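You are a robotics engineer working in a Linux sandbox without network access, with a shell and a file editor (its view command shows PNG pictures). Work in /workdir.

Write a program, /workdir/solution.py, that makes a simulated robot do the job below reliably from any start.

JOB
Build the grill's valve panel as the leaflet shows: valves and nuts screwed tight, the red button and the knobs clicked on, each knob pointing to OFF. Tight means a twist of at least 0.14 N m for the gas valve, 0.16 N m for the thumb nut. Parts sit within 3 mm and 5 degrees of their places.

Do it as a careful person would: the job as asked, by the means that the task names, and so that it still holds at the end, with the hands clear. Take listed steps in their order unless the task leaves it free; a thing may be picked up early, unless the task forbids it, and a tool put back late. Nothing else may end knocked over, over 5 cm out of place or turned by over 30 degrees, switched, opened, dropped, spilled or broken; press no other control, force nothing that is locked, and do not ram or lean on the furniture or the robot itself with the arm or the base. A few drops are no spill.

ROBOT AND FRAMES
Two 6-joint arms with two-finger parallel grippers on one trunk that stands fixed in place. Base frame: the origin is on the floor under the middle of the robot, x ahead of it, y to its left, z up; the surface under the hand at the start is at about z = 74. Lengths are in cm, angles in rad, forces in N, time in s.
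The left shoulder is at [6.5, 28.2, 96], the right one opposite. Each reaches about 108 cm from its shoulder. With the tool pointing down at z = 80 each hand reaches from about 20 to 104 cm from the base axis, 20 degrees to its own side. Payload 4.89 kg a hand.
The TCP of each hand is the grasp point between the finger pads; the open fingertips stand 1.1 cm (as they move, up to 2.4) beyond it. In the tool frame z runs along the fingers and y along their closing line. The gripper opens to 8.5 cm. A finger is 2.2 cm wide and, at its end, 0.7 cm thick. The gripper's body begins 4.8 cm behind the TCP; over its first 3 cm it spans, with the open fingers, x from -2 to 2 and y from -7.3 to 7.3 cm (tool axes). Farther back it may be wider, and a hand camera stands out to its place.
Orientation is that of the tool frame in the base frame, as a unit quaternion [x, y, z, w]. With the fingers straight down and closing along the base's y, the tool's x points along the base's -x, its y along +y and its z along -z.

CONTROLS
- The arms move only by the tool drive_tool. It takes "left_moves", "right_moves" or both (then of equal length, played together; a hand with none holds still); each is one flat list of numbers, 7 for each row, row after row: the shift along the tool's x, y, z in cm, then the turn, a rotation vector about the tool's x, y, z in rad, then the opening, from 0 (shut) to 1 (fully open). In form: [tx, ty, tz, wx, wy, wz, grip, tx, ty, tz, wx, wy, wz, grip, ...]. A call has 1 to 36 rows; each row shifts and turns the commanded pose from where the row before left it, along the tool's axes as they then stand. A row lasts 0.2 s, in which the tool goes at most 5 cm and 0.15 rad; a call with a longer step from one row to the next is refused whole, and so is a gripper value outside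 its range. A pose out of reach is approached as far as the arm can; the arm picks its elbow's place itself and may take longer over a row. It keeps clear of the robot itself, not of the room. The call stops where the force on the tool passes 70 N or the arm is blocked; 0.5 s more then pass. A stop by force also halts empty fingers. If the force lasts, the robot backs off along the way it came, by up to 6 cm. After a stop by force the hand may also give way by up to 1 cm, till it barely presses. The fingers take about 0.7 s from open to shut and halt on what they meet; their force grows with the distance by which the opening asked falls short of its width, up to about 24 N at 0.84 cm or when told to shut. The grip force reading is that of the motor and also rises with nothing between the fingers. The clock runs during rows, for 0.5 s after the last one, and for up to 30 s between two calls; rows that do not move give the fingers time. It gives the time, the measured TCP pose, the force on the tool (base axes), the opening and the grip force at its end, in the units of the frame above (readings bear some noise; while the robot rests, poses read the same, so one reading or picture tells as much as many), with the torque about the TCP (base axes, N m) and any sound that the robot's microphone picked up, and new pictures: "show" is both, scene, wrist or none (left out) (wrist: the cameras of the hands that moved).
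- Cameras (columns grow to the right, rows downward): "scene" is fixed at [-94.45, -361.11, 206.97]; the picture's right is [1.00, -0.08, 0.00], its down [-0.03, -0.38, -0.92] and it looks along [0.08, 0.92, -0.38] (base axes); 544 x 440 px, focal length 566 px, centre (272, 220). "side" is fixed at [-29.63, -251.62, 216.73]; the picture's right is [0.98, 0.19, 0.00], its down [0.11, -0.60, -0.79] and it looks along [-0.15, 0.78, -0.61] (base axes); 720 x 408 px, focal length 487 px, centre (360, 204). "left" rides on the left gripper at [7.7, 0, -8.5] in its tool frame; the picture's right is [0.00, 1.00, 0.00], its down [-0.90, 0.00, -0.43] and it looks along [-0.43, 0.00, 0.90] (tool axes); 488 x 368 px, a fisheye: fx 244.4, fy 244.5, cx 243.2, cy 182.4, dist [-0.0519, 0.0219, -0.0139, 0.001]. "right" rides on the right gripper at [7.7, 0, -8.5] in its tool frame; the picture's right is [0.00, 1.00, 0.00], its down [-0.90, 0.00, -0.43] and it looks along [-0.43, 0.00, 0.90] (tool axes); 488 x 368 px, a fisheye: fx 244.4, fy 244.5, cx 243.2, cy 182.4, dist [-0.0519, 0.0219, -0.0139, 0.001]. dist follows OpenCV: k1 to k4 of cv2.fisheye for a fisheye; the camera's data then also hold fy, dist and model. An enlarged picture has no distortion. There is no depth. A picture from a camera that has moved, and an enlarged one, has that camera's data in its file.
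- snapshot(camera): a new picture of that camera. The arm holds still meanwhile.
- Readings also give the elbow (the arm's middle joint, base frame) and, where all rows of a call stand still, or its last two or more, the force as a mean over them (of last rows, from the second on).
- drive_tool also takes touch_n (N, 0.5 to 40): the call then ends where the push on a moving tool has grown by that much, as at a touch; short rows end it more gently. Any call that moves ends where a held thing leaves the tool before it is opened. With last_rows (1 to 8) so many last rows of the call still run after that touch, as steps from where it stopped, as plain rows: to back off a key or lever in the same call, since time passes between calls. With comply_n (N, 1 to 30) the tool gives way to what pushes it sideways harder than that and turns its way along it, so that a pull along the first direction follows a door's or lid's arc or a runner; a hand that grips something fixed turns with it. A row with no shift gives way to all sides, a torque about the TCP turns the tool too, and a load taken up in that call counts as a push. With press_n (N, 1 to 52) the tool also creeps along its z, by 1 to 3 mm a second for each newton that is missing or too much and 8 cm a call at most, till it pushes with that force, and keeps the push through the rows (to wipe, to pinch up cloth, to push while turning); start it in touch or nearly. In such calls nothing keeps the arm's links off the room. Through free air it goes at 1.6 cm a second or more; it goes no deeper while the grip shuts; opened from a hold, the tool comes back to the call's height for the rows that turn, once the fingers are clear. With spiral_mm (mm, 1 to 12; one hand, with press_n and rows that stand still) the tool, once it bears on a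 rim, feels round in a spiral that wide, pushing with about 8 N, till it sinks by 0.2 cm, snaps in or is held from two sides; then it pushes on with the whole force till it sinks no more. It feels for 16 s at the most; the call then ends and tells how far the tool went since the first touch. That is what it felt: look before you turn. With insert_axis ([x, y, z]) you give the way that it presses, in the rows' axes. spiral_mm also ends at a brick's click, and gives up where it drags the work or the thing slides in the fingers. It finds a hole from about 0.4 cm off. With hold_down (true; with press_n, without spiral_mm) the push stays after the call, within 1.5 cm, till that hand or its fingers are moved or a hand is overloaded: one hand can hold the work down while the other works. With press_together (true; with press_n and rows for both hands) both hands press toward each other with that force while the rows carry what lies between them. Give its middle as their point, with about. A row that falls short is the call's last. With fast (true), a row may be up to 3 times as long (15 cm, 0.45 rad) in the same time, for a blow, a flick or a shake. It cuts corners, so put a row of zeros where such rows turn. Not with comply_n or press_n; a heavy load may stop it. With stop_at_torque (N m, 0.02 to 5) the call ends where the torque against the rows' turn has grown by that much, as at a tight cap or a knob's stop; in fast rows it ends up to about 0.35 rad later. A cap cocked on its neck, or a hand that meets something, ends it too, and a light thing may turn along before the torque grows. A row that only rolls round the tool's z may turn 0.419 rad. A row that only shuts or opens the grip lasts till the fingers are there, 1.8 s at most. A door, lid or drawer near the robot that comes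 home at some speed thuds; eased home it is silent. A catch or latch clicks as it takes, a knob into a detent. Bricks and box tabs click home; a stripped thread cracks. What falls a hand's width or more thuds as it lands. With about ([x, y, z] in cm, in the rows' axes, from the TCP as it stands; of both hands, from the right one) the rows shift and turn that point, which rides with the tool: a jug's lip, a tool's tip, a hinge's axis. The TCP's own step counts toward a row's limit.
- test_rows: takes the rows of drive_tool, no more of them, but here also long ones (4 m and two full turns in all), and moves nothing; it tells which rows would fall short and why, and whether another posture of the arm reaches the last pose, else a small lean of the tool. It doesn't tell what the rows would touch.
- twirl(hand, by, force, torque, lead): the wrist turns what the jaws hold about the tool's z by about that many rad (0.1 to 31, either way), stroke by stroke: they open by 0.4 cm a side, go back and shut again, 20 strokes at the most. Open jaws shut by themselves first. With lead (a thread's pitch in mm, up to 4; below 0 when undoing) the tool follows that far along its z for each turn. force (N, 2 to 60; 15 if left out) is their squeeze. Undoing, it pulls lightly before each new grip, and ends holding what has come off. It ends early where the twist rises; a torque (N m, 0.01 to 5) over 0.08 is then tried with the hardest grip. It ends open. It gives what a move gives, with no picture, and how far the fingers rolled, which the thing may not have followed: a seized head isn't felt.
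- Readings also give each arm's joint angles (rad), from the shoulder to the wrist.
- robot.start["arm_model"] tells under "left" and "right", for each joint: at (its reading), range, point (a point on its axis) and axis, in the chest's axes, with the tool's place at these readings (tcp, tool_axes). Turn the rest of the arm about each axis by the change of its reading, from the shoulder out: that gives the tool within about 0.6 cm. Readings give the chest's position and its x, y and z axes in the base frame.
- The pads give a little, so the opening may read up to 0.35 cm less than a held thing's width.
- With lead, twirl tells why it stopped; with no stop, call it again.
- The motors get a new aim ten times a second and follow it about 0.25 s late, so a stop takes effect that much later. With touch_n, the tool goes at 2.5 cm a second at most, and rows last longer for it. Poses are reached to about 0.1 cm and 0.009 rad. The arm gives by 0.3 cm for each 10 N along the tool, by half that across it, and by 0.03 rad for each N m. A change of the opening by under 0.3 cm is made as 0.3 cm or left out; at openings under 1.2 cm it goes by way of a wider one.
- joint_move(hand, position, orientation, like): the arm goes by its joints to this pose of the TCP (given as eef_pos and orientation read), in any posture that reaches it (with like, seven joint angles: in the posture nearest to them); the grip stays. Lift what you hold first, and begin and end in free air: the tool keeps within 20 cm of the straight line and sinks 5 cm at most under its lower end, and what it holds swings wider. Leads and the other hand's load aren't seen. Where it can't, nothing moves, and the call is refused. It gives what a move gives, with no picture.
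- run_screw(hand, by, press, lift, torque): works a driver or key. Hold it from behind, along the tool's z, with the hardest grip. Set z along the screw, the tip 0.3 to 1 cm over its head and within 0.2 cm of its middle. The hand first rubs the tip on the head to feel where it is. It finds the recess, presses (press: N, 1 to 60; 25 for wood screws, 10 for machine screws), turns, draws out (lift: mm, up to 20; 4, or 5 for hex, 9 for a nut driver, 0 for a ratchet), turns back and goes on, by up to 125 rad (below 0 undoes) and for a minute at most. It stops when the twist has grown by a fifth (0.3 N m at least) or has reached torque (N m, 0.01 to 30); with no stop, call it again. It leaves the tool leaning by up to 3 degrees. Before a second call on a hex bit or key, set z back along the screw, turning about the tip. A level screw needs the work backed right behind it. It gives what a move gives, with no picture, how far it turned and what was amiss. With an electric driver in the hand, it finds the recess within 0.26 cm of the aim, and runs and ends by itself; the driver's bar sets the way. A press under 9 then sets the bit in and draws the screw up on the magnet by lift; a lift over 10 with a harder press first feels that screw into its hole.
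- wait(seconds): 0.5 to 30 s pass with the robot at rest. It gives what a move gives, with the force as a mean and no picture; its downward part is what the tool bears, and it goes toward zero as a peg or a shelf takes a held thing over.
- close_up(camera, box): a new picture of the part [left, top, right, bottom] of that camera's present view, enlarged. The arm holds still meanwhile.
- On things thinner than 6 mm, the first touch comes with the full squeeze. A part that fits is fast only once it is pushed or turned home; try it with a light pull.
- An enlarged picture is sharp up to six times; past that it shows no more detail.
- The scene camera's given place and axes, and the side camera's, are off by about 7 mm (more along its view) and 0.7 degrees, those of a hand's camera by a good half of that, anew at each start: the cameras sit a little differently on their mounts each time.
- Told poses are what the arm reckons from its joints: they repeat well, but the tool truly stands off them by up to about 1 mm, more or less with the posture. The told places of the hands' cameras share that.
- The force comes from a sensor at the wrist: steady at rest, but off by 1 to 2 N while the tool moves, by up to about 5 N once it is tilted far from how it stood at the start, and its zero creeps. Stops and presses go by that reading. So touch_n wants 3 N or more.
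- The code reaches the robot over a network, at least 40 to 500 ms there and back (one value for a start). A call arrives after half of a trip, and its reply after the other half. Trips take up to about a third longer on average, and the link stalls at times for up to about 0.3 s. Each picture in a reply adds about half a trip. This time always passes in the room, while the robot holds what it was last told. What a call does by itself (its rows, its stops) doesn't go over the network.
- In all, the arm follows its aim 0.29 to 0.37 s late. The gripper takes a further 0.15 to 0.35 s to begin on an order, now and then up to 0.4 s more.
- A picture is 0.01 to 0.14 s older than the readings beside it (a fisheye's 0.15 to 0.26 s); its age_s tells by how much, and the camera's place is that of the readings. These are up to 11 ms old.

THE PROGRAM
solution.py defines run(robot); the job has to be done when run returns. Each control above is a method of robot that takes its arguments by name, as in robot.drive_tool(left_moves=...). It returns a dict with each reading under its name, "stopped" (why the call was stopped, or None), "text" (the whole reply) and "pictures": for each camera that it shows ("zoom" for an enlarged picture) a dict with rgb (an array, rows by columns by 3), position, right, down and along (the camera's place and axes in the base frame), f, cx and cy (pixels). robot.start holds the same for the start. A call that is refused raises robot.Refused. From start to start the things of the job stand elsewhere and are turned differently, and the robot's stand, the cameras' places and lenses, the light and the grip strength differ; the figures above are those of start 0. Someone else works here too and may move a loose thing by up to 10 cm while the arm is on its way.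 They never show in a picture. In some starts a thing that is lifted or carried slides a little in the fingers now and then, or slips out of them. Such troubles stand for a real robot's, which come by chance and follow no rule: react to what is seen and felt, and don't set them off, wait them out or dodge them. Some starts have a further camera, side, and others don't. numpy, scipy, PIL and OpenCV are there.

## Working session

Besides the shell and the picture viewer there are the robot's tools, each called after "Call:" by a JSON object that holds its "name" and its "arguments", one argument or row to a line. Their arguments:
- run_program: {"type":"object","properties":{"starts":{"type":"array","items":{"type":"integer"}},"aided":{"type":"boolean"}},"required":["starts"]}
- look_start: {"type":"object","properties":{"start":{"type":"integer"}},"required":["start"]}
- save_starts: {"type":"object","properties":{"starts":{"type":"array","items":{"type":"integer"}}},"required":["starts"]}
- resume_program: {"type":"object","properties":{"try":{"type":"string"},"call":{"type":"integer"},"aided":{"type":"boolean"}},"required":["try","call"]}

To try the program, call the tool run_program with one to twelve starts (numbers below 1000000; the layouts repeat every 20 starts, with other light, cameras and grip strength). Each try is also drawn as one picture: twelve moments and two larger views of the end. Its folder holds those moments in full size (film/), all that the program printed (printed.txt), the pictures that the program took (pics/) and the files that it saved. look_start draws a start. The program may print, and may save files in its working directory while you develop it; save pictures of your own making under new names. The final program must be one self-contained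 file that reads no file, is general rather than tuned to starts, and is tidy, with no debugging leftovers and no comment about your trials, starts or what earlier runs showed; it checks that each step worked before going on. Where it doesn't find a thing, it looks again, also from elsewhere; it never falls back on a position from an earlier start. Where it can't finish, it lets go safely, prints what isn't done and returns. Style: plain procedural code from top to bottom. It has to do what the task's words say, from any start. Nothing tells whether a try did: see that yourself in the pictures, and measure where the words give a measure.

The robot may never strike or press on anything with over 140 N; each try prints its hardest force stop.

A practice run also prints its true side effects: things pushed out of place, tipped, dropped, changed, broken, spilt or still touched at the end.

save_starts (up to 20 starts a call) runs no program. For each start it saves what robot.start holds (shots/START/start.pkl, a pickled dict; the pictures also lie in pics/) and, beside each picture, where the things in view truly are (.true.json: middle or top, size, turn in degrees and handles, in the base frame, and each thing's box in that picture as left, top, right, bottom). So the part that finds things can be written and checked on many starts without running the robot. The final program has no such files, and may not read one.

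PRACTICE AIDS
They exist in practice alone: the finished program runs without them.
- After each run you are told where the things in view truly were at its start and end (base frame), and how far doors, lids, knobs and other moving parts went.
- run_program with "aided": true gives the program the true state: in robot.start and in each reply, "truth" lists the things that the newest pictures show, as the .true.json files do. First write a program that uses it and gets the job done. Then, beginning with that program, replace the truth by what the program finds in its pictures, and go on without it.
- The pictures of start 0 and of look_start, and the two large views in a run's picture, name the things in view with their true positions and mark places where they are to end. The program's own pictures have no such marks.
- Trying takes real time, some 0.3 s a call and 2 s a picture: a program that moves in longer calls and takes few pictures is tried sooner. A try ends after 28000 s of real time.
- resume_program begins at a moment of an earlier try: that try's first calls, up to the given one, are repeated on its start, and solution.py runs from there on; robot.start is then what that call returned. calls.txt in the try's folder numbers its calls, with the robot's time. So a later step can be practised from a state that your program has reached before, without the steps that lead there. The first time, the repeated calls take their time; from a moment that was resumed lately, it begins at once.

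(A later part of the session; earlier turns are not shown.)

```bash
cd /workdir; cat src/j_hand.py
```

```text
# ---------------------------------------------------------------------------
# Taking things up and setting them down
# ---------------------------------------------------------------------------

# An upright part: the width between the fingers, and the height of their tips on the part.
GRIPS = {"washer": (2.28, -0.2), "valve": (2.57, 0.7), "plate": (5.8, 0.3),
         "nut": (2.38, 0.3), "knob": (2.98, 0.7), "button": (1.89, 0.25)}
# A tipped part: the width between the fingers, where along its axis they aim, and how far below that they end.
TIPPED_GRIPS = {"washer": (2.28, 0.19, 1.0), "valve": (2.97, 1.55, 1.0), "nut": (2.38, 1.4, 1.0),
                "knob": (2.98, 1.85, 1.0), "button": (1.89, 1.3, 1.0)}
OVERTURNED_GRIPS = {"nut": (2.38, 0, 1.3), "knob": (3.6, 0.28, 1.1), "button": (1.89, 0.9, 0.65)}
LEEWAY = 0.7
# Ways to get hold of a part in a corner: the hand's lean, how much higher the fingers end, how far they stand aside.
PLAIN = [(0, 0, 0)]
ASIDE = [*PLAIN, (0, 0, -0.6), (0, 0, 0.6)]
MAKESHIFT = [*ASIDE, *((lean, 0, 0) for lean in (-0.57, -0.3, 0.3, 0.57)), *((0, 0.45, x) for _, _, x in ASIDE)]


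def grip_sizes(thing):
    return (OVERTURNED_GRIPS if is_overturned(thing) else TIPPED_GRIPS if is_tipped(thing) else GRIPS)[thing["kind"]]


def length_of(thing):
    return corners_of(thing["shape"], np.eye(4))[:, 2].max()


def lowest(thing):
    return corners_of(thing["shape"], thing["pose"])[:, 2].min()


def grip_width(thing, tool):
    """The part's width between the fingers, which close across it or on its two ends."""
    return length_of(thing) if abs(tool[:3, 1] @ thing["pose"][:3, 2]) > 0.9 else grip_sizes(thing)[0]


def aimed_at(point, floor, yaws, ways, width):
    """Tool poses that aim at the point and have the lowest corners of the fingertips at the floor."""
    tools = []
    for lean, rise, aside in ways:
        depth = (point[2] - floor - rise - 1.1 * abs(np.sin(lean))) / np.cos(lean)
        tool = frame((aside, 0, 0), (0, lean, 0)) @ pointing_down((0, 0, finger_tip(width) - depth))
        tools += [upright(point, yaw) @ tool for yaw in yaws]
    return tools


def upright_grips(thing, makeshift=False):
    """Tool poses, in the part's frame, that hold it upright; makeshift ones only serve to get it out of a corner."""
    kind, (width, tips) = thing["kind"], GRIPS[thing["kind"]]
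    if abs(lowest(thing) - TABLE - PEG_HEIGHT) > 0.3:
        tips = max(tips, 0.06)
    yaws = {"plate": [0, np.pi], "valve": np.pi / 6 + np.arange(6) * np.pi / 3}.get(kind, np.arange(24) * np.pi / 12)
    ways = PLAIN if not makeshift else ASIDE if kind == "washer" else MAKESHIFT
    return aimed_at((0, 0, tips + 1.2), tips, yaws, ways, width)


def tipped_grips(thing, makeshift=False):
    """Tool poses, in the part's frame, with which a tipped part can be turned toward upright, or makeshift ones."""
    pose, (width, along, depth) = thing["pose"], grip_sizes(thing)
    point, yaw = carry(pose, (0, 0, along)), np.arctan2(*-pose[1::-1, 2])
    turns = np.arange(12) * np.pi / 6 if is_overturned(thing) else np.array([0, np.pi] if makeshift else [0])
    floor = max(lowest(thing) + 0.12, point[2] - depth)
    # The hand begins with its camera low, and ends with it high when it has turned the part.
    ways = MAKESHIFT if makeshift else [(-min(0.57, tilt_of(pose) / 2), 0, 0)]
    tools = aimed_at(point, floor, yaw + turns, ways, width)
    if makeshift and abs(pose[2, 2]) < 0.2 and thing["kind"] != "washer":
        length = length_of(thing)
        tools += aimed_at(carry(pose, (0, 0, length / 2)), floor, yaw + turns + np.pi / 2, MAKESHIFT, length)
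    return [inverse(pose) @ tool for tool in tools]


def plan_hold(bench, thing, grips, places=None, arms=None):
    """The arm and the tool pose with the most room to take the thing, and that room; it has to reach a place too."""
    room, plans = obstacles(bench, thing), []
    spots = [thing["pose"], *(places or [])[:1]]
    for arm in arms or bench["arms"]:
        tools = [thing["pose"] @ grip for grip in grips
                 if places is None or any(reaches(arm, place @ grip) for place in places)]
        tool, gap = roomiest(arm, room, tools, [grip_width(thing, tool) + LEEWAY for tool in tools])
        stretch = max(norm(spot[:2, 3] - arm["base"][:2]) for spot in spots)
        plans.append((gap - 0.01 * stretch, arm, tool, gap))
    return max(plans, key=lambda plan: plan[0])[1:]


def grasp(bench, thing, grips, places=None):
    """Look closely at the thing and grip it; gives the arm that holds it."""
    kind = thing["kind"]
    arm, tool, _ = plan_hold(bench, thing, grips, places)
    if tool is None:
        raise Trouble(f"the {kind} is out of reach")
    arm["opening"] = min(grip_width(thing, tool) + 3, FULL_WIDTH)
    travel(bench, arm, cleared(bench, shifted(tool, (0, 0, 10 if kind == "plate" else 6.5))))
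    measure(arm, thing, ANY_WAY if kind == "plate" and bench["failures"] else LEVEL, manifold_solids(bench))
    arm, tool, gap = plan_hold(bench, thing, grips, places, [arm])
    if tool is None:
        raise Trouble(f"the {kind} is out of reach")
    width = grip_width(thing, tool)
    arm["opening"] = width + LEEWAY + np.clip(gap, 0, LEEWAY)
    settle(arm, raised(tool, arm["aim"][2, 3]))
    if feel(arm, tool, 6, 0.5) > 0.25:
        arm["barred"].append(tool)
        raise Trouble(f"the fingers met something on their way to the {kind}")
    set_fingers(arm, 0)
    if abs(arm["width"] - width) > 0.35:
        raise Trouble(f"the fingers did not get the {kind}")
    arm["load"], arm["hold"] = thing, inverse(arm["tool"]) @ thing["pose"]
    thing["resting"] = grounded(thing["shape"], thing["pose"])
    return arm


def take(bench, thing, grips, places=None):
    """Grip the thing and lift it; gives the arm that holds it."""
    arm = grasp(bench, thing, grips, places)
    move(arm, shifted(arm["aim"], (0, 0, 3)), pace=1.5)
    return arm


def let_go(arm, rise=4.0):
    """Open the fingers and draw them up; gives the thing that they held, at the pose where it was left."""
    thing, arm["load"] = arm["load"], None
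    thing["pose"] = arm["tool"] @ arm["hold"]
    set_fingers(arm, arm["width"] + 1.1)
    move(arm, shifted(arm["aim"], (0, 0, rise)), pace=2, rest=2)
    return thing


def measure_hold(arm, view):
    """Correct how the load sits in the hand; gives whether the view shows it."""
    thing, before = arm["load"], arm["tool"] @ arm["hold"]
    pose, match = fit([view], thing["shape"], before, ANY_WAY, 0.25)
    if match < GOOD_MATCH + 0.1:
        slides = [arm["tool"] @ frame((x, 0, z)) @ arm["hold"] @ frame(turn=inverse(arm["hold"])[:3, 1] * tip)
                  for x in (-0.5, 0, 0.5) for z in (0, 0.6) for tip in (-0.2, 0, 0.2)]
        pose, match = best_fit([view], thing["shape"], slides, ANY_WAY, 0.25)
    if match < GOOD_MATCH:
        return False
    if tilt_of(inverse(before) @ pose) < {"plate": 0, "washer": 0.1}.get(thing["kind"], 0.05):
        before[:3, 3] = pose[:3, 3]
        pose = fit([view], thing["shape"], before, LEVEL, 0.1)[0]
    arm["hold"] = inverse(arm["tool"]) @ pose
    return True


def load_view(arm):
    """An enlarged picture of what the hand holds."""
    if holds(arm, "plate"):
        return close_up(arm, carry(arm["tool"], [(x, y, 0.5) for x in (-7, 9) for y in (-3, 3)]))
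    return close_up(arm, corners_of(arm["load"]["shape"], arm["tool"] @ arm["hold"]))


def setting_pose(arm, place):
    """The tool pose that has the load at the place, or just over it where the fingers would meet the table first."""
    tool = place @ inverse(arm["hold"])
    return raised(tool, touching_height(tool, hand_balls(arm["width"])))


def free_place(bench, arm, resting, next_grip):
    """A pose for the load on the bare table, near the hand, with room for the present grip and the next; or None."""
    thing, balls = arm["load"], hand_balls(arm["width"] + 1.7)
    room, area = obstacles(bench, thing), cv2.convexHull(np.vstack(bench["spots"])[:, :2].astype(np.float32))
    body = np.pad(filled(thing["shape"])[::5], ((0, 0), (0, 1)))
    spots = [spot for spot in GRID[::8, ::8].reshape(-1, 3) if cv2.pointPolygonTest(area, tuple(spot[:2]), True) > 0]
    for spot in sorted(spots, key=lambda spot: norm(spot - arm["tool"][:3, 3])):
        places = [upright(spot, yaw) @ resting for yaw in np.arange(12) * np.pi / 6]
        for place in sorted(places, key=lambda place: norm(offset(arm["tool"] @ arm["hold"], place)[3:])):
            tools = [setting_pose(arm, place), place @ next_grip]
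            if (clearance(room, place, body) > (1 if holds(arm, "plate") else 3.5)
                    and all(clearance(room, tool, balls) > AMPLE for tool in tools)
                    and all(reaches(arm, shifted(tool, shift)) for tool in tools
                            for shift in ((0, 0, -0.5), (-1.5, 0, -0.5), (0, 0, 10)))):
                return place
    return None


def set_down(bench, arm, resting, next_grip):
    """Put the load on a free place of the table, resting in the given way; if there is none, put it back."""
    thing, free = arm["load"], free_place(bench, arm, resting, next_grip)
    place = thing["pose"] if free is None else free
    travel(bench, arm, shifted(setting_pose(arm, place), (0, 0, 2)))
    seen = measure_hold(arm, load_view(arm))
    tool = setting_pose(arm, place)
    move(arm, shifted(tool, (0, 0, 0.8 if seen else 2)), pace=1.5)
    feel(arm, shifted(tool, (0, 0, -0.5)), 3, 0.2)
    let_go(arm, 6)["pose"][2, 3] = place[2, 3]
    if free is None:
        raise Trouble(f"there is no room to set the {thing['kind']} down")


def make_room(bench, thing, wanted, grips, least, places=None):
    """If the wanted grips leave the hand less room than that, carry the thing into the open with any of the grips."""
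    if plan_hold(bench, thing, wanted, places)[2] < min(least, plan_hold(bench, thing, grips)[2] - 0.2):
        arm = take(bench, thing, grips)
        set_down(bench, arm, thing["resting"], wanted[0])


def turn_up(bench, thing):
    """Lay an overturned part on its side, or set a tipped one on its underside."""
    make_room(bench, thing, tipped_grips(thing), tipped_grips(thing, True), 0.8)
    arm = take(bench, thing, tipped_grips(thing))
    if is_overturned(thing):
        turn = arm["tool"][:3, 1] * (np.pi - TILTS[thing["kind"]][-2])
        lying = grounded(thing["shape"], frame(turn=turn) @ thing["pose"])
        set_down(bench, arm, lying, tipped_grips({**thing, "pose": lying})[0])
    else:
        set_down(bench, arm, np.eye(4), upright_grips(thing)[0])
```

```bash
cd /workdir; cat src/b_geom.py src/c_shape.py src/d_parts.py src/e_fit.py
```

```text
# ---------------------------------------------------------------------------
# Poses (4 x 4 matrices, cm)
# ---------------------------------------------------------------------------


def frame(position=(0, 0, 0), turn=(0, 0, 0)):
    """A pose from a position and a rotation vector."""
    pose = np.eye(4)
    pose[:3, :3] = Rotation.from_rotvec(turn).as_matrix()
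    pose[:3, 3] = position
    return pose


def upright(position, yaw=0.0):
    return frame(position, (0, 0, yaw))


def inverse(pose):
    return np.linalg.inv(pose)


def carry(pose, points):
    """Points of the pose's own frame, given in the frame around it."""
    return np.asarray(points, float) @ pose[:3, :3].T + pose[:3, 3]


def shifted(pose, shift):
    moved = pose.copy()
    moved[:3, 3] += shift
    return moved


def yaw_of(pose):
    return np.arctan2(pose[1, 0], pose[0, 0])


def tilt_of(pose):
    return np.arccos(np.clip(pose[2, 2], -1, 1))


def turn_of(pose):
    return Rotation.from_matrix(pose[:3, :3]).as_rotvec()


def wrap(angle):
    return (angle + np.pi) % (2 * np.pi) - np.pi


def norm(vectors):
    return np.linalg.norm(vectors, axis=-1)


def unit(vectors):
    return vectors / (norm(vectors)[..., None] + 1e-12)


# ---------------------------------------------------------------------------
# Shapes: convex solids, with points along their edges
# ---------------------------------------------------------------------------


def solid(low, high, smooth=False, trust=(1, 1, 1), spacing=0.2):
    """A convex solid between two level outlines that run counter-clockwise.

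    trust weighs the edges of its bottom, its sides and its top in a fit.
    """
    low, high = np.asarray(low, float), np.asarray(high, float)
    sides = unit(np.cross(np.roll(low, -1, 0) - low, high - low))
    up = np.array([0.0, 0.0, 1.0])
    edges = []
    for i in range(len(low)):
        k = (i + 1) % len(low)
        for start, end, face, sharp, weight in (
                (low[i], low[k], -up, True, trust[0]),
                (low[i], high[i], sides[i - 1], not smooth, trust[1]),
                (high[i], high[k], up, True, trust[2])):
            count = max(1, round(norm(end - start) / spacing))
            if weight:
                edges += [[*(start + (end - start) * (n + 0.5) / count), *unit(end - start),
                           *sides[i], *face, sharp, weight] for n in range(count)]
    normals = np.vstack([sides, up, -up])
    offsets = np.sum(normals * np.vstack([low, high[0], low[0]]), 1)
    return {"edges": np.reshape(edges, (-1, 14)), "normals": normals, "offsets": offsets,
            "corners": np.vstack([low, high])}


def outline(radius, z, corners=32):
    angles = (np.arange(corners) + 0.5) * 2 * np.pi / corners
    return np.stack([radius * np.cos(angles), radius * np.sin(angles), np.full(corners, z)], 1)


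def cylinder(radius, z0, z1, top=None, trust=(1, 1, 1)):
    return solid(outline(radius, z0), outline(top or radius, z1), True, trust)


def disc(radius, z, trust=1):
    """The rim of a hole in a top face."""
    return cylinder(radius, z - 0.001, z, trust=(0, 0, trust))


def hole(radius, trust=1):
    """The rim of a hole in the underside."""
    return cylinder(radius, -0.001, 0, trust=(trust, 0, 0))


def block(x0, x1, y0, y1, z0, z1, trust=(1, 1, 1), spacing=0.4):
    low, high = ([(x0, y0, z), (x1, y0, z), (x1, y1, z), (x0, y1, z)] for z in (z0, z1))
    return solid(low, high, False, trust, spacing)


def placed(shape, pose):
    """The solids of a shape, carried to a pose."""
    moved = []
    for part in shape:
        edges = part["edges"].copy()
        edges[:, :12] = (edges[:, :12].reshape(-1, 3) @ pose[:3, :3].T).reshape(-1, 12)
        edges[:, :3] += pose[:3, 3]
        normals = part["normals"] @ pose[:3, :3].T
        moved.append({"edges": edges, "normals": normals, "corners": carry(pose, part["corners"]),
                      "offsets": part["offsets"] + normals @ pose[:3, 3]})
    return moved


def row(shape, places):
    """Copies of a shape at places along x."""
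    return [part for x in places for part in placed(shape, frame((x, 0, 0)))]


def corners_of(shape, pose):
    return carry(pose, np.vstack([part["corners"] for part in shape]))


def filled(shape):
    """Points that fill a shape."""
    clouds = []
    for part in shape:
        spans = zip(part["corners"].min(0), part["corners"].max(0))
        grid = np.meshgrid(*[np.linspace(low, high, min(40, 2 + int((high - low) / 0.4))) for low, high in spans])
        grid = np.stack(grid, -1).reshape(-1, 3)
        clouds += [part["corners"], grid[np.all(grid @ part["normals"].T < part["offsets"] + 0.01, 1)]]
    return np.vstack(clouds)


def middle_of(shape, pose):
    volumes = [np.prod(np.ptp(part["corners"], axis=0)) for part in shape]
    return carry(pose, np.average([part["corners"].mean(0) for part in shape], 0, volumes))


def grounded(shape, pose):
    """The pose, shifted so that the shape rests on the level z = 0 with its middle over the origin."""
    return shifted(pose, (*-middle_of(shape, pose)[:2], -corners_of(shape, pose)[:, 2].min()))


def hidden(points, eye, shape):
    """Which points a solid of the shape hides from the eye."""
    covered = np.zeros(len(points), bool)
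    for part in shape:
        room = part["offsets"] - 0.012 - points @ part["normals"].T
        rate = (eye - points) @ part["normals"].T
        share = room / np.where(np.abs(rate) < 1e-9, 1e-9, rate)
        enter = np.where(rate < 0, share, 0).max(1)
        leave = np.where(rate >= 0, share, 1).min(1)
        covered |= np.maximum(enter, 0) < np.minimum(leave, 1)
    return covered


# ---------------------------------------------------------------------------
# The parts and the hand. A part's origin is the middle of its underside.
# ---------------------------------------------------------------------------

TABLE = 74.0

# Along the manifold, and along the plate, whose OFF marks lie toward +y.
STUDS, IGNITER, POSTS = (-8.8, -2.4, 4.0), 9.4, (-13.6, 13.6)


def pin(radius, foot, shoulder, tip, tip_radius):
    """A round pin that narrows from its shoulder to a flat tip."""
    return [cylinder(radius, foot, shoulder, trust=(0.3, 1, 0.3)),
            cylinder(radius, shoulder, tip, top=tip_radius, trust=(0, 0, 1))]


# What the parts go onto, at its height above the manifold's feet.
STUD = [cylinder(0.485, 4.5, 5.55, trust=(0.3, 1, 0)), cylinder(0.4, 5.55, 5.8, trust=(0.3, 1, 1))]
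SCREW = pin(0.305, 8.03, 8.63, 8.8, 0.2)
PIN = [disc(0.61, 8.23), *pin(0.305, 8.23, 8.87, 9.13, 0.162)]
STEM = [disc(0.605, 8.4), *pin(0.3, 8.4, 9.48, 9.8, 0.162)]

MANIFOLD = [
    block(-14.5, 14.5, -1.78, 1.78, 0.7, 3.62, trust=(0, 0, 0.15)),
    *row([block(-1.4, 1.4, -5.2, 5.2, 0.1, 0.73, trust=(0, 0, 0.1))], (-11.5, 11.5)),
    *placed([cylinder(0.45, 1.8, 4.4, trust=(0, 0.3, 0.3))], frame((-6.0, 0, 2.25), (-np.pi / 2, 0, 0))),
    *row([cylinder(1.155, 3.7, 4.5), *STUD], STUDS),
    *row([cylinder(0.65, 3.7, 7.7), *SCREW], POSTS),
    *row([cylinder(0.72, 3.7, 8.0, trust=(1, 1, 0)), cylinder(0.72, 8.0, 8.22, top=0.61, trust=(0, 0.5, 0)), *PIN],
         [IGNITER])]
PLATE = [
    block(-15.3, 15.3, -2.9, 2.9, 0, 1.7, trust=(0, 0, 1)),
    *row([disc(0.82, 1.7)], (*STUDS, IGNITER)),
    *row([disc(0.37, 1.7)], POSTS)]
BOARD = [block(-8.5, 8.5, -2.5, 2.5, 0, 1.0, trust=(0, 0, 1)),
         *row([cylinder(0.9, 1.0, 2.0, trust=(0, 0, 0)), cylinder(0.45, 2.0, 2.6, trust=(0, 0, 0))], (-5.8, 0, 5.8))]
LEAFLET = [solid([(-21, -15.3, 0), (21, -15.3, 0), (21, 4, 0), (-21, 4, 0)],
                 [(-21, -10.4, 26.5), (21, -10.4, 26.5), (21, -10.1, 26.5), (-21, -10.1, 26.5)], spacing=1.0)]
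WASHER = [cylinder(1.14, 0, 0.38), disc(0.62, 0.4, trust=0.5)]
VALVE = [
    solid(outline(1.485, 0, 6), outline(1.485, 2.0, 6), spacing=0.15),
    solid(outline(1.485, 2.0, 6), outline(1.2, 2.21, 6), trust=(0, 1, 1), spacing=0.15),
    cylinder(0.735, 2.21, 3.15, trust=(0.5, 1, 0)),
    cylinder(0.735, 3.15, 3.39, top=0.605, trust=(0, 1, 0)),
    *placed(STEM, frame((0, 0, -5.0)))]
NUT = [cylinder(0.68, 0, 0.53, trust=(1, 0.5, 0)), cylinder(1.178, 0.53, 1.4), disc(0.342, 1.41), hole(0.43)]
KNOB = [cylinder(1.8, 0, 0.46), cylinder(1.46, 0.46, 2.2, top=1.51, trust=(0.3, 0.5, 1)),
        cylinder(1.51, 2.2, 2.37, top=1.3, trust=(0, 1, 0)), hole(0.46, trust=2)]
POINTER = [block(-0.173, 0.173, 0.1, 1.31, 2.37, 2.38, trust=(0, 0, 1), spacing=0.08)]
BUTTON = [cylinder(0.956, 0, 1.54), cylinder(0.956, 1.54, 1.8, top=0.7, trust=(0, 1, 0.3)),
          disc(0.96, 1.05, trust=0.7), hole(0.47, trust=2)]

# What each part goes onto, and the height of its underside once it is home.
SEATS = {"washer": (STUD, 4.53), "valve": (STUD, 4.98), "plate": (STEM, 6.33),
         "nut": (SCREW, 8.03), "knob": (STEM, 8.4), "button": (PIN, 8.4)}
SHAPES = {"manifold": MANIFOLD, "plate": PLATE, "leaflet": LEAFLET, "board": BOARD,
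          "washer": WASHER, "valve": VALVE, "nut": NUT, "knob": KNOB, "button": BUTTON}


def finger_tip(width):
    """How far the fingertips stand beyond the TCP at this opening."""
    return np.interp(width, (1.8, 3.0, 4.2, 5.8, 6.8, 8.5), (2.44, 2.39, 2.23, 1.96, 1.71, 1.1))


def finger_shape(width):
    """What hides things from the hand's camera, with a margin, in the tool frame."""
    tip, side, unseen = finger_tip(width), width / 2, (0, 0, 0)
    finger = [block(-1.2, 1.2, side - 0.08, side + 1.0, tip - 4, tip + 0.08, unseen),
              block(-1.6, 1.6, side + 0.3, side + 2.5, tip - 6, tip - 1.8, unseen)]
    return [*finger, *placed(finger, upright((0, 0, 0), np.pi)), block(-2.1, 2.1, -7.3, 7.3, -9, -4.6, unseen)]


def hand_balls(width):
    """Balls (x, y, z, radius) that fill the hand, in the tool frame."""
    tip = finger_tip(width)
    finger = ((0.38, 0.4, 0.42, 0.7), (0.38, 0.4, 0.42, 0), (0.62, 1.2, 0.65, 0.5),
              (0.7, 2.2, 0.72, 0.45), (0.78, 3.3, 0.8, 0.5), (2.0, 5.0, 1.35, 0.6))
    balls = [(i * x, k * (width / 2 + y), tip - back, radius)
             for y, back, radius, x in finger for i in (-1, 1) for k in (-1, 1)]
    palm = [(0, y, -6.8, 2.1) for y in (-5.2, -2.6, 0, 2.6, 5.2)]
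    body = [(0, 0, -10.5, 3.9), (0, 0, -14, 3.9), (0, 0, -18, 4.2), (0, 0, -24.2, 6)]
    cable = [(-4.3, 0, -9.2, 1.4), (-4.3, 0, -11.2, 1.4)]
    camera = [(8.2, -0.8, -9.8, 2.1), (8.2, 0.8, -9.8, 2.1), (5.2, 0, -11.5, 1.8)]
    return np.array(balls + palm + body + cable + camera)


# ---------------------------------------------------------------------------
# Pictures, and fitting a shape's edges to them
# ---------------------------------------------------------------------------


def as_view(picture, tool, width, mount):
    """A picture with what is needed to measure in it; mount is the camera's offset on the hand."""
    told = np.eye(4)
    axes = np.stack([picture["right"], picture["down"], picture["along"]], 1)
    told[:3, :3] = Rotation.from_matrix(axes).as_matrix()
    told[:3, 3] = picture["position"]
    view = {key: picture.get(key) for key in ("rgb", "f", "fy", "cx", "cy", "dist")}
    view.update(told=told, mount=mount, tool=tool, fingers=placed(finger_shape(width), tool),
                tone=cv2.GaussianBlur(np.sqrt(picture["rgb"].astype(np.float32) + 8), (0, 0), 0.9))
    return view


def camera_of(view):
    return view["told"] @ frame(view["mount"][:3], view["mount"][3:])


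def project(view, points, camera=None):
    """The pixels of points in the base frame."""
    local = carry(inverse(camera_of(view) if camera is None else camera), points)
    if view["dist"] is None:
        flat = local[..., :2] / np.maximum(local[..., 2:], 1e-3)
    else:
        angle = np.minimum(np.arctan2(norm(local[..., :2]), local[..., 2]), 1.4)
        bend = np.polyval([*view["dist"][::-1], 1], angle ** 2)
        flat = unit(local[..., :2]) * (angle * bend)[..., None]
    return flat * (view["f"], view["fy"] or view["f"]) + (view["cx"] - 0.5, view["cy"] - 0.5)


def in_picture(view, pixels, margin=3):
    height, width = view["rgb"].shape[:2]
    inside = np.all((pixels > margin) & (pixels < (width - 1 - margin, height - 1 - margin)), -1)
    if view["dist"] is not None:
        inside &= norm(pixels - (view["cx"], view["cy"])) < 0.96 * view["f"]
    return inside


def sample(image, pixels):
    """The image's values at an array of pixels with two or more axes."""
    grid = pixels.reshape(pixels.shape[0], -1, 2).astype(np.float32)
    values = cv2.remap(image, grid[..., 0], grid[..., 1], cv2.INTER_LINEAR, borderMode=cv2.BORDER_REPLICATE)
    return values.reshape(pixels.shape[:-1] + image.shape[2:])


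def visible_edges(view, shape, pose, cover=()):
    """Edge points of the shape that the view can show: place, pixel, normal, trust, pixels per cm."""
    edges = np.vstack([part["edges"] for part in shape])
    eye = camera_of(view)[:3, 3]
    own_eye = carry(inverse(pose), eye)
    facing = [np.sum((own_eye - edges[:, :3]) * edges[:, k:k + 3], 1) > 0 for k in (6, 9)]
    edges = edges[np.where(edges[:, 12] > 0, facing[0] | facing[1], facing[0] ^ facing[1])]
    edges = edges[in_picture(view, project(view, carry(pose, edges[:, :3])))]
    edges = edges[~hidden(edges[:, :3], own_eye, shape)]
    edges = edges[~hidden(carry(pose, edges[:, :3]), eye, [*view["fingers"], *cover])]
    points = carry(pose, edges[:, :3])
    pixels = project(view, points)
    along = (project(view, carry(pose, edges[:, :3] + 0.01 * edges[:, 3:6])) - pixels) / 0.01
    across = unit(np.cross(edges[:, 3:6] @ pose[:3, :3].T, points - eye))
    normals = unit(along[:, ::-1] * (1, -1))
    scale = np.abs(np.sum((project(view, points + 0.01 * across) - pixels) * normals, 1)) / 0.01
    return edges[:, :3], pixels, normals, edges[:, 13] * np.minimum(1, 1.5 * norm(along) / scale), scale


def edge_offsets(view, pixels, normals, spread):
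    """How far along each normal the picture has an edge, within about spread pixels, and how surely."""
    reach = int(np.ceil(2.5 * spread.max())) + 2
    steps = np.arange(-reach, reach + 1)
    lines = pixels[:, None] + steps[:, None] * normals[:, None]
    aside = 1.2 * (normals[:, ::-1] * (1, -1))[:, None]
    profile = sum(sample(view["tone"], lines + k * aside) for k in (-1, 0, 1)) / 3
    slope = norm(profile[:, 2:] - profile[:, :-2]) / 2
    before, here, after = slope[:, :-2], slope[:, 1:-1], slope[:, 2:]
    offsets = steps[2:-2] + np.clip(0.5 * (before - after) / (before - 2 * here + after - 1e-9), -0.5, 0.5)
    strength = np.where((here >= before) & (here > after), here ** 2 / (here ** 2 + 0.12 ** 2), 0)
    weights = strength * np.sqrt(here) * np.exp(-0.5 * (offsets / spread[:, None]) ** 2)
    total = weights.sum(1)
    return (weights * offsets).sum(1) / (total + 1e-9), total / (total + 0.15)


def nudged(pose, change):
    """The pose shifted, and turned about its own origin, along the base axes."""
    moved = shifted(pose, change[:3])
    moved[:3, :3] = frame(turn=change[3:6])[:3, :3] @ pose[:3, :3]
    return moved


def fit(views, shape, pose, freedom, slack=0.3, cover=(), mount_freedom=None):
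    """Move the shape till its edges lie on those of the views; gives the pose and the share that match.

    freedom is how far each of the six shifts and turns may be expected to go, slack how far
    (cm) the edges may be off at first. With mount_freedom, the camera's mount is fitted too.
    """
    freedom = np.concatenate([freedom, np.zeros(6) if mount_freedom is None else mount_freedom])
    free = np.flatnonzero(freedom)
    mount = views[0]["mount"]
    first_pose, first_mount, change = pose, mount.copy(), np.zeros(12)
    match = 0.0
    for width in [*np.geomspace(slack, 0.02, 3 + int(3 * np.log(slack / 0.02))), 0.02, 0.02]:
        system, target = np.diag(freedom[free] ** -2.0), -change[free] / freedom[free] ** 2
        found, sought = 0.0, 1e-9
        for view in views:
            points, pixels, normals, trust, scale = visible_edges(view, shape, pose, cover)
            if len(points) < 4:
                continue
            spread = np.maximum(width * scale, 0.9)
            offsets, sure = edge_offsets(view, pixels, normals, spread)
            rates = []
            for step in 1e-4 * np.eye(12)[free]:
                camera = camera_of(view) @ frame(step[6:9], step[9:])
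                moved = project(view, carry(nudged(pose, step), points), camera)
                rates.append(np.sum((moved - pixels) * normals, 1) / 1e-4)
            rates = np.reshape(rates, (len(free), len(points)))
            weighted = rates * trust * sure / (2 * spread) ** 2
            system, target = system + weighted @ rates.T, target + weighted @ offsets
            found, sought = found + trust @ sure, sought + trust.sum()
        change[free] += np.linalg.solve(system, target)
        pose, match = nudged(first_pose, change), found / max(sought, 12)
        mount[:] = first_mount + change[6:]
    return pose, match


def best_fit(views, shape, poses, freedom, slack, cover=()):
    """The best of the fits from each of the poses."""
    return max((fit(views, shape, pose, freedom, slack, cover) for pose in poses), key=lambda found: found[1])
```

```bash
cd /workdir; cat src/f_find.py src/h_room.py src/i_look.py
```

```text
# ---------------------------------------------------------------------------
# Finding things on the table
# ---------------------------------------------------------------------------

CELL = 0.3
GRID = np.stack(np.meshgrid(np.arange(12, 100, CELL), np.arange(-60, 75, CELL), [TABLE], indexing="ij"), -1)[:, :, 0]

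# Logarithms of red to green, green to blue and brightness, less those of the table.
COLOURS = {
    "table": ((-0.06, -0.05, -0.4), (0.05, 0.07, 0.27)),
    "manifold": ((-0.17, -0.28, -0.25), (-0.05, -0.09, 0.35)),
    "plate": ((-0.45, -0.18, -0.6), (-0.16, 0.02, 0.4)),
    "leaflet": ((-0.4, -0.3, -1.5), (0.0, -0.06, 0.7)),
    "board": ((0.04, 0.06, -0.8), (0.7, 0.25, 0.35)),
    "washer": ((0.22, -0.06, -0.9), (0.6, 0.25, 0.2)),
    "valve": ((-0.05, 0.25, -1.0), (0.3, 1.5, 0.7)),
    "nut": ((-0.14, -0.26, -0.2), (0.0, -0.05, 0.7)),
    "knob": ((-0.18, -0.3, -1.5), (-0.03, -0.08, -0.22)),
    "button": ((0.35, -0.28, -1.0), (1.1, 0.02, 0.2))}
# The patch of colour that a thing shows from above: length, width and height.
PATCHES = {
    "manifold": (29, 3.6, 3.6), "plate": (30.6, 5.8, 1.7), "leaflet": (42, 8, 0), "board": (17, 5, 1.0),
    "washer": (2.2, 2.2, 0.3), "valve": (2.8, 2.8, 1.7), "nut": (2.2, 2.2, 1.3), "knob": (3.0, 3.0, 1.8),
    "button": (1.8, 1.8, 1.3)}
# The tilts at which a part may rest: upright, leaning on something, on its side, overturned.
TILTS = {"washer": (0, 0.5, 1.0), "valve": (0, np.pi / 2), "nut": (0, 0.35, np.pi / 2, np.pi),
         "knob": (0, 0.35, 1.7, np.pi), "button": (0, 0.35, np.pi / 2, np.pi)}
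PEG_HEIGHT = 2.0


def tinted(view):
    """The view's colours against the table's, and which of its pixels can show the table."""
    if "tint" not in view:
        eye, usable = camera_of(view)[:3, 3], np.zeros(view["rgb"].shape[:2], np.uint8)
        usable[in_picture(view, np.indices(usable.shape[::-1]).T)] = 1
        for part in view["fingers"]:
            pixels = project(view, filled([part])).astype(np.int32)
            cv2.fillConvexPoly(usable, cv2.convexHull(pixels), 0)
        red, green, blue = cv2.split(np.log(cv2.GaussianBlur(view["rgb"].astype(np.float32), (0, 0), 0.8) + 12))
        tint = cv2.merge([red - green, green - blue, green])
        pixels = project(view, GRID[45:190:3, 110:350:3])
        near = (sample(usable, pixels) > 0) & (norm(GRID[45:190:3, 110:350:3, :2] - eye[:2]) < 35)
        colours = sample(tint, pixels)[near]
        typical = np.median(colours, 0)
        for reach in (0.1, 0.05, 0.03):
            misfit = norm((colours - typical)[:, :2])
            typical = np.median(colours[misfit <= max(reach, np.percentile(misfit, 20))], 0)
        view.update(tint=tint - typical, usable=cv2.erode(usable, np.ones((7, 7))).astype(np.float32))
    return view["tint"], view["usable"]


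def top_views(views, colour, height):
    """For each view and each cell of the grid: whether it has the colour at that height, and the view's weight."""
    shares, weights = [], []
    for view in views:
        tint, usable = tinted(view)
        points, (low, high) = GRID + np.multiply.outer(height, (0, 0, 1)), COLOURS[colour]
        pixels = project(view, points)
        shares.append(sample(np.all((tint > low) & (tint < high), -1).astype(np.float32), pixels))
        weights.append(sample(usable, pixels) * unit(camera_of(view)[:3, 3] - points)[..., 2] ** 12)
    return np.array(shares), np.array(weights, np.float32)


def top_view(views, colour, height):
    shares, weights = top_views(views, colour, height)
    return np.sum(shares * weights, 0) / (weights.sum(0) + 0.01)


def likely_places(views, kind, allowed, lift=0.0, alone=True):
    """Poses that high over the table, best first, where a patch like this kind's stands out; alone: from bare table."""
    length, width, height = PATCHES[kind]
    share, bare = top_view(views, kind, height + lift), top_view(views, "table", height + lift)
    reach = np.arange(-int((length / 2 + 3) / CELL), int((length / 2 + 3) / CELL) + 1) * CELL
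    x, y = np.meshgrid(reach, reach, indexing="ij")
    yaws, scores = np.arange(0, np.pi, 0.04) if length > width else [0.0], []
    for yaw in yaws:
        along, across = x * np.cos(yaw) + y * np.sin(yaw), y * np.cos(yaw) - x * np.sin(yaw)
        outside = np.maximum(abs(along) - length / 2, abs(across) - width / 2)
        if length == width:
            outside = np.hypot(x, y) - width / 2
        rim = (outside > 0.3) & (outside < 1.8) & ((across > 0) | (kind != "leaflet"))
        inner, rim = (outside < 0) / np.sum(outside < 0), rim / rim.sum()
        around = np.minimum(1, 0.2 + 1.2 * cv2.filter2D(bare, -1, rim)) if alone else 1
        scores.append(cv2.filter2D(share, -1, inner - rim) * around)
    score, turn, places = np.max(scores, 0) * allowed, np.argmax(scores, 0), []
    spots = GRID + np.multiply.outer(lift, (0, 0, 1))
    while len(places) < 8 and score.max() > 0.15:
        cell = np.unravel_index(score.argmax(), score.shape)
        places.append((upright(spots[cell], yaws[turn[cell]]), score[cell]))
        score[norm(GRID - GRID[cell]) < max(width, length / 2)] = 0
    return places


def resting_poses(kind, place, tilt=0):
    """The poses that a thing may have at that tilt where its patch was seen."""
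    yaws = {"manifold": (0, np.pi), "plate": (0, np.pi), "valve": np.arange(3) * np.pi / 9}.get(kind, [0])
    if 0 < tilt < np.pi:
        yaws = np.arange(0, 2 * np.pi, np.pi / 8 if tilt > 1 else np.pi / 3)
    rest = grounded(SHAPES[kind], frame(turn=(0, tilt, 0))) if tilt else np.eye(4)
    return [place @ upright((0, 0, 0), yaw) @ rest for yaw in yaws]


def nearest_views(views, pose, count):
    seeing = [view for view in views if sample(tinted(view)[1], project(view, pose[None, None, :3, 3]))[0, 0] > 0.5]
    return sorted(seeing, key=lambda view: norm((camera_of(view) - pose)[:2, 3]))[:count]


def footprint(things, margin):
    """The cells of the grid under or near these things."""
    free = np.ones(GRID.shape[:2], np.uint8)
    for thing in things:
        for part in thing["shape"]:
            cells = (corners_of([part], thing["pose"]) - GRID[0, 0])[:, 1::-1] / CELL
            cv2.fillConvexPoly(free, cv2.convexHull(np.round(cells).astype(np.int32)), 0)
    return cv2.distanceTransform(free, cv2.DIST_L2, 5) * CELL <= margin


def candidates(views, kind, shape, places):
    """Things of this kind fitted at the places, the most convincing first."""
    found = []
    for place, score in places:
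        near = nearest_views(views, place, 2)
        if near and score > 0.3:
            poses = resting_poses(kind, place) + (resting_poses(kind, place, np.pi / 2) if kind == "valve" else [])
            pose, match = best_fit(near, shape, poses, (1, 1, 0.1, 0, 0, 0.2), 0.4)
            found.append({"kind": kind, "shape": shape, "pose": pose, "match": match, "score": score})
    return sorted(found, key=lambda thing: -thing["match"] * thing["score"])


def find_things(views, assembly, loose):
    """The manifold with all that is mounted on it, the furnishings, and the loose parts named in the list."""
    places = likely_places(views, "manifold", True)
    if "plate" not in loose:
        lift = SEATS["plate"][1]
        places = [(shifted(place, (0, 0, -lift)), score) for place, score in likely_places(views, "plate", True, lift)]
    things = candidates(views, "manifold", assembly, places[:2])[:1]
    for kind in ("plate", "leaflet", "board", "washer", "valve", "button", "knob", "nut"):
        count = loose.count(kind) if kind in SEATS else 1
        if count:
            taken = footprint([thing for thing in things if (thing["kind"], kind) != ("board", "washer")], 0.6)
            places = likely_places(views, kind, ~taken, PEG_HEIGHT if kind == "washer" else 0, kind != "washer")
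            things += candidates(views, kind, SHAPES[kind], places[:count + 1])[:count]
    return things


def stray_places(views, things, kind, taken):
    """Places on the table and on broad tops where a part of this kind may have come to rest, the higher first."""
    lift = np.zeros(GRID.shape[:2])
    for thing in things:
        for part in thing["shape"] if thing["kind"] in ("manifold", "board", "plate") else []:
            if np.ptp(part["corners"], axis=0)[:2].min() > 1.7:
                cells = footprint([{"shape": [part], "pose": thing["pose"]}], 0.35)
                lift[cells] = np.maximum(lift[cells], corners_of([part], thing["pose"])[:, 2].max() - TABLE)
    places = likely_places(views, kind, ~footprint(taken, 0.6), lift, False)
    return [place for place, score in sorted(places, key=lambda found: -found[1] - 0.04 * found[0][2, 3])]


def clutter_of(views, things):
    """Points over whatever else stands on the table; the wider it is, the taller it is taken to be."""
    shares, weights = top_views(views, "table", 0)
    bare = np.take_along_axis(shares, weights.argmax(0)[None], 0)[0] > 0.5
    tall = [thing for thing in things if thing["kind"] == "manifold"]
    taken = ~bare & (weights.max(0) > 0.02) & ~footprint(things, 1.5) & ~footprint(tall, 4.5)
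    depth = cv2.distanceTransform(taken.astype(np.uint8), cv2.DIST_L2, 5) * CELL
    return GRID[taken] + np.outer(np.minimum(3 + 1.8 * depth[taken], 28), (0, 0, 1))


# ---------------------------------------------------------------------------
# Room for the hand
# ---------------------------------------------------------------------------

HIGH = TABLE + 32
AMPLE = 1.5


def obstacles(bench, without=None):
    clouds = [carry(thing["pose"], filled(thing["shape"])) for thing in bench["things"] if thing is not without]
    return cKDTree(np.vstack([*clouds, bench["clutter"]]))


def clearance(room, pose, balls):
    return np.min(room.query(carry(pose, balls[:, :3]), distance_upper_bound=10)[0] - balls[:, 3])


def roomiest(arm, room, tools, openings):
    """Of the tool poses within reach, the one that leaves the opened hand most room, and that room."""
    gaps = np.array([min(AMPLE, *(clearance(room, shifted(tool, (0, 0, rise)), balls) for rise in (0, 2, 4, 6)))
                     for tool, balls in zip(tools, map(hand_balls, openings))])
    for k in np.argsort([0.1 * norm(turn_of(tool @ DOWN)) for tool in tools] - gaps):
        if reaches(arm, tools[k]) and reaches(arm, shifted(tools[k], (0, 0, 8))):
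            return tools[k], gaps[k]
    return None, -np.inf


def at_height(pose, height):
    return shifted(pose, (0, 0, height - pose[2, 3]))


def raised(pose, height):
    return at_height(pose, max(height, pose[2, 3]))


def lifted(arm):
    """The tool's pose, raised to where it clears all on the table, or as far toward that as the arm reaches."""
    poses = [raised(arm["aim"], HIGH - less) for less in range(0, 15, 3)]
    return next((pose for pose in poses if reaches(arm, pose)), poses[0])


def park(arm, swing=0.0):
    """Rest the hand at its own side, with the arm swung back by that much."""
    rest = pointing_down((47, 17 * arm["outward"], HIGH - arm["base"][2]))
    turns = np.linspace(arm["swing"], swing, 2 + int(abs(swing - arm["swing"]) / 0.3))
    spots = [upright(arm["base"], turn * arm["outward"]) @ rest for turn in turns]
    if norm(offset(arm["tool"], spots[-1])) > 1:
        move(arm, lifted(arm), *spots)
        arm["swing"] = swing


def call_on(bench, arm, goal):
    """Clear the way for this arm: the other one parks, and swings back if the goal is near its shoulder."""
    other = next(other for other in bench["arms"] if other is not arm)
    park(other, 1.75 if norm(goal[:2, 3] - other["base"][:2]) < 52 else other["swing"])
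    if arm["swing"]:
        park(arm)


def touching_height(pose, balls):
    """The tool's height at which the hand meets the table."""
    return TABLE - np.min(balls[:, :3] @ pose[2, :3] - balls[:, 3])


def clear_height(room, pose, balls, gap):
    """The height from which upward the hand is clear of everything, and that gap over the table."""
    floor = touching_height(pose, balls) + gap
    for height in np.arange(floor, HIGH, 1.5)[::-1]:
        if clearance(room, at_height(pose, height), balls) < 2:
            return height + 1.5
    return floor


def cleared(bench, tool):
    """The tool pose, raised as far as the hand needs to be clear of everything."""
    return raised(tool, clear_height(obstacles(bench), tool, hand_balls(FULL_WIDTH), 0))


def travel(bench, arm, goal):
    """Go to the goal over whatever is in the way; a load is carried low, so that it cannot fall far."""
    call_on(bench, arm, goal)
    room, balls = obstacles(bench, arm["load"]), hand_balls(max(arm["width"], arm["opening"]))
    poses = [arm["aim"], *line(arm, arm["aim"], goal, 4)]
    heights = np.array([pose[2, 3] for pose in poses])
    if arm["load"]:
        balls = np.vstack([balls, np.pad(carry(arm["hold"], filled(arm["load"]["shape"])[::7]), ((0, 0), (0, 1)))])
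        heights[1:-1] = TABLE
    heights = np.maximum(heights, [clear_height(room, pose, balls, 3 if arm["load"] else 6.5) for pose in poses])
    apart = np.abs(np.arange(len(poses)) - np.arange(len(poses))[:, None])
    heights = np.max(heights - 2.5 * np.maximum(apart - 1, 0), 1)
    move(arm, *[at_height(pose, height) for pose, height in zip(poses, heights)], goal, rest=2)


# ---------------------------------------------------------------------------
# Looking at the table and at single things
# ---------------------------------------------------------------------------

GOOD_MATCH = 0.55
LEVEL = (0.5, 0.5, 0.1, 0, 0, 0.1)
ANY_WAY = (0.3, 0.3, 0.2, 0.05, 0.05, 0.1)
LOOSELY = (0.5, 0.5, 0.2, 0.2, 0.2, 0.2)


def first(bench, kind):
    return next((thing for thing in bench["things"] if thing["kind"] == kind), None)


def manifold_solids(bench):
    return placed(bench["assembly"], first(bench, "manifold")["pose"])


def is_tipped(thing):
    return tilt_of(thing["pose"]) > 0.2


def is_overturned(thing):
    return tilt_of(thing["pose"]) > 2.4


def take_stock(bench):
    """Note what lies where in the pictures of the last survey."""
    assembly, todo = bench["assembly"], bench["todo"]
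    if bench["on_pin"]:
        (kind, x), todo = todo[0], todo[1:]
        assembly = assembly + placed(SHAPES[kind], frame((x, 0, SEATS[kind][1])))
    things = find_things(bench["views"], assembly, [kind for kind, _ in todo])
    loads = [arm["load"] for arm in bench["arms"] if arm["load"]]
    bench["things"], bench["clutter"] = loads + things, clutter_of(bench["views"], things)
    if not first(bench, "manifold"):
        bench["on_pin"] = None
        raise Trouble("the manifold is not to be seen")
    first(bench, "manifold")["shape"] = bench["assembly"]
    if not bench["spots"]:
        bench["spots"] = [corners_of(thing["shape"], thing["pose"]) for thing in things if thing["kind"] != "leaflet"]


def survey(bench):
    """Photograph the table from above with both hands, from other places each time."""
    count = bench["surveys"]
    ahead, aside = min(count, 1) * np.array([4 * np.cos(2.4 * count), 5 * np.sin(2.4 * count)])
    bench["views"], bench["surveys"] = [], count + 1
    for arm in bench["arms"]:
        for x, y, yaw in ((63, 36, 1.3), (63, 10, 1.3), (41, 10, 0), (41, 36, 0)):
            spot = pointing_down((x + ahead, (y + aside) * arm["outward"], HIGH), -(count % 2) * yaw * arm["outward"])
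            call_on(bench, arm, spot)
            move(arm, lifted(arm), spot, rest=2)
            bench["views"].append(snapshot(arm))
    take_stock(bench)


def examine(bench, kind, place):
    """The part at this place, however it rests, from pictures of three sides; None if it is not there."""
    tools = [cleared(bench, pointing_down(place[:3, 3] + (0, 0, 9), yaw)) for yaw in (-1.3, 0, 1.3)]
    shape, views = SHAPES[kind], []
    arm = max(bench["arms"], key=lambda arm: (sum(reaches(arm, tool) for tool in tools), arm["outward"] * place[1, 3]))
    for tool in tools:
        if reaches(arm, tool):
            travel(bench, arm, tool)
            views.append(close_up(arm, corners_of(shape, place), 2.5))
    if not views:
        return None
    cover, found = manifold_solids(bench), []
    for slack in (0.7, 0.25):
        for tilt in TILTS[kind]:
            freedom = LOOSELY if 0 < tilt < 1.2 else (0.5, 0.5, 0.2, 0, 0, 0.25)
            pose, match = best_fit(views, shape, resting_poses(kind, place, tilt), freedom, slack, cover)
            afloat = abs(corners_of(shape, pose)[:, 2].min() - place[2, 3])
            found.append((match - 0.2 * min(afloat, 0.6) - (0.08 if 0 < tilt < 1.2 else 0), match, pose))
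        _, match, pose = max(found, key=lambda entry: entry[0])
        place = upright((*middle_of(shape, pose)[:2], place[2, 3]))
    return {"kind": kind, "shape": shape, "pose": pose} if match > GOOD_MATCH - 0.05 else None


def find_strays(bench, kind):
    """After a mishap, look closely for the loose parts of this kind, wherever and however they have come to rest."""
    manifold, steps = first(bench, "manifold"), [step for step in STEPS if step[0] == kind]
    seats = [manifold["pose"] @ frame((x, 0, 0)) for step, x in steps if (step, x) not in bench["todo"]]
    known = [{"shape": SHAPES[kind], "pose": seat} for seat in seats]
    for place in stray_places(bench["views"], bench["things"], kind, known):
        if len(known) < len(steps) and all(norm((place - thing["pose"])[:2, 3]) > 1.5 for thing in known):
            thing = examine(bench, kind, place)
            if thing and all(norm((thing["pose"] - other["pose"])[:2, 3]) > 1 for other in known):
                known.append(thing)
    bench["things"] = [thing for thing in bench["things"] if thing["kind"] != kind] + known[len(seats):]
    bench["clutter"] = clutter_of(bench["views"], bench["things"])


def half_views(arm, pose, top):
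    """Enlarged pictures of the two halves of the plate or the manifold."""
    return [close_up(arm, carry(pose, [(x, y, top) for x in (0, end) for y in (-2.9, 2.9)])) for end in (-15, 15)]


def calibrate(bench, arm):
    """Find how the camera sits on the hand, from views of the plate with the hand turned and tilted."""
    plate, pairs = first(bench, "plate"), []
    if plate is None:
        raise Trouble("the plate is not to be seen")
    side = np.copysign(1.5, plate["pose"][1, 3])
    for yaw, lean in ((-side, 0), (0, 0), (side, 0), (side, -0.5)):
        travel(bench, arm, upright(plate["pose"][:3, 3], yaw) @ frame(turn=(0, lean, 0)) @ pointing_down((0, 0, 14)))
        pairs.append(half_views(arm, plate["pose"], 1.7))
    arm["mount"][:] = 0
    pose = fit(sum(pairs, []), PLATE, plate["pose"], (1, 1, 0.15, 0, 0, 0.1), 0.7,
               mount_freedom=(0.4, 0.4, 0.4, 0.01, 0.01, 0.01))[0]
    for pair in pairs:
        own_pose, match = fit(pair, PLATE, pose, LEVEL, 0.15)
        if match < GOOD_MATCH or norm(offset(pose, own_pose)) > 0.25:
            arm["mount"][:] = 0
            raise Trouble("the pictures of the plate disagree")
    plate["pose"], arm["calibrated"] = pose, True


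def pointer_found(view, pose):
    """The knob's pose, turned so that its pointer lies on the bright mark."""
    yaws = np.arange(0, 2 * np.pi, 0.04)
    marks = [carry(pose @ upright((0, 0, 0), yaw), [(0, y, 2.38) for y in (0.5, 0.7, 0.9, 1.1)]) for yaw in yaws]
    brightness = sample(view["tone"], project(view, np.array(marks))).sum((1, 2))
    smooth = sum(np.roll(brightness, k) for k in range(-4, 5))
    return pose @ upright((0, 0, 0), yaws[smooth.argmax()])


def measure(arm, thing, freedom=LEVEL, cover=()):
    """Correct a thing's pose from enlarged pictures."""
    kind, shape, pose = thing["kind"], thing["shape"], thing["pose"]
    views = half_views(arm, pose, 1.7) if kind == "plate" else [close_up(arm, corners_of(shape, pose), 1.5)]
    poses = resting_poses(kind, pose) if kind == "plate" else [pose]
    pose, match = best_fit(views, shape, poses, freedom, 0.5, cover)
    if kind == "knob" and not is_tipped(thing):
        thing["shape"] = KNOB + POINTER
        pose, match = fit(views, thing["shape"], pointer_found(views[0], pose), freedom, 0.08, cover)
    if match < GOOD_MATCH:
        raise Trouble(f"the {kind} is not where it should be")
    thing["pose"] = pose


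def measure_manifold(bench, arm, pivot, cover=()):
    """Correct the pose of the manifold, which may have turned about a place along it; gives whether it was found."""
    manifold, about = first(bench, "manifold"), frame((pivot, 0, 0))
    poses = [manifold["pose"] @ about @ upright((0, 0, 0), turn) @ inverse(about) for turn in np.arange(-3, 2) * 0.045]
    pose, match = best_fit(half_views(arm, manifold["pose"], 6.5), manifold["shape"], poses, LEVEL, 0.35, cover)
    if match > GOOD_MATCH + 0.05:
        manifold["pose"] = pose
    return match > GOOD_MATCH + 0.05
```

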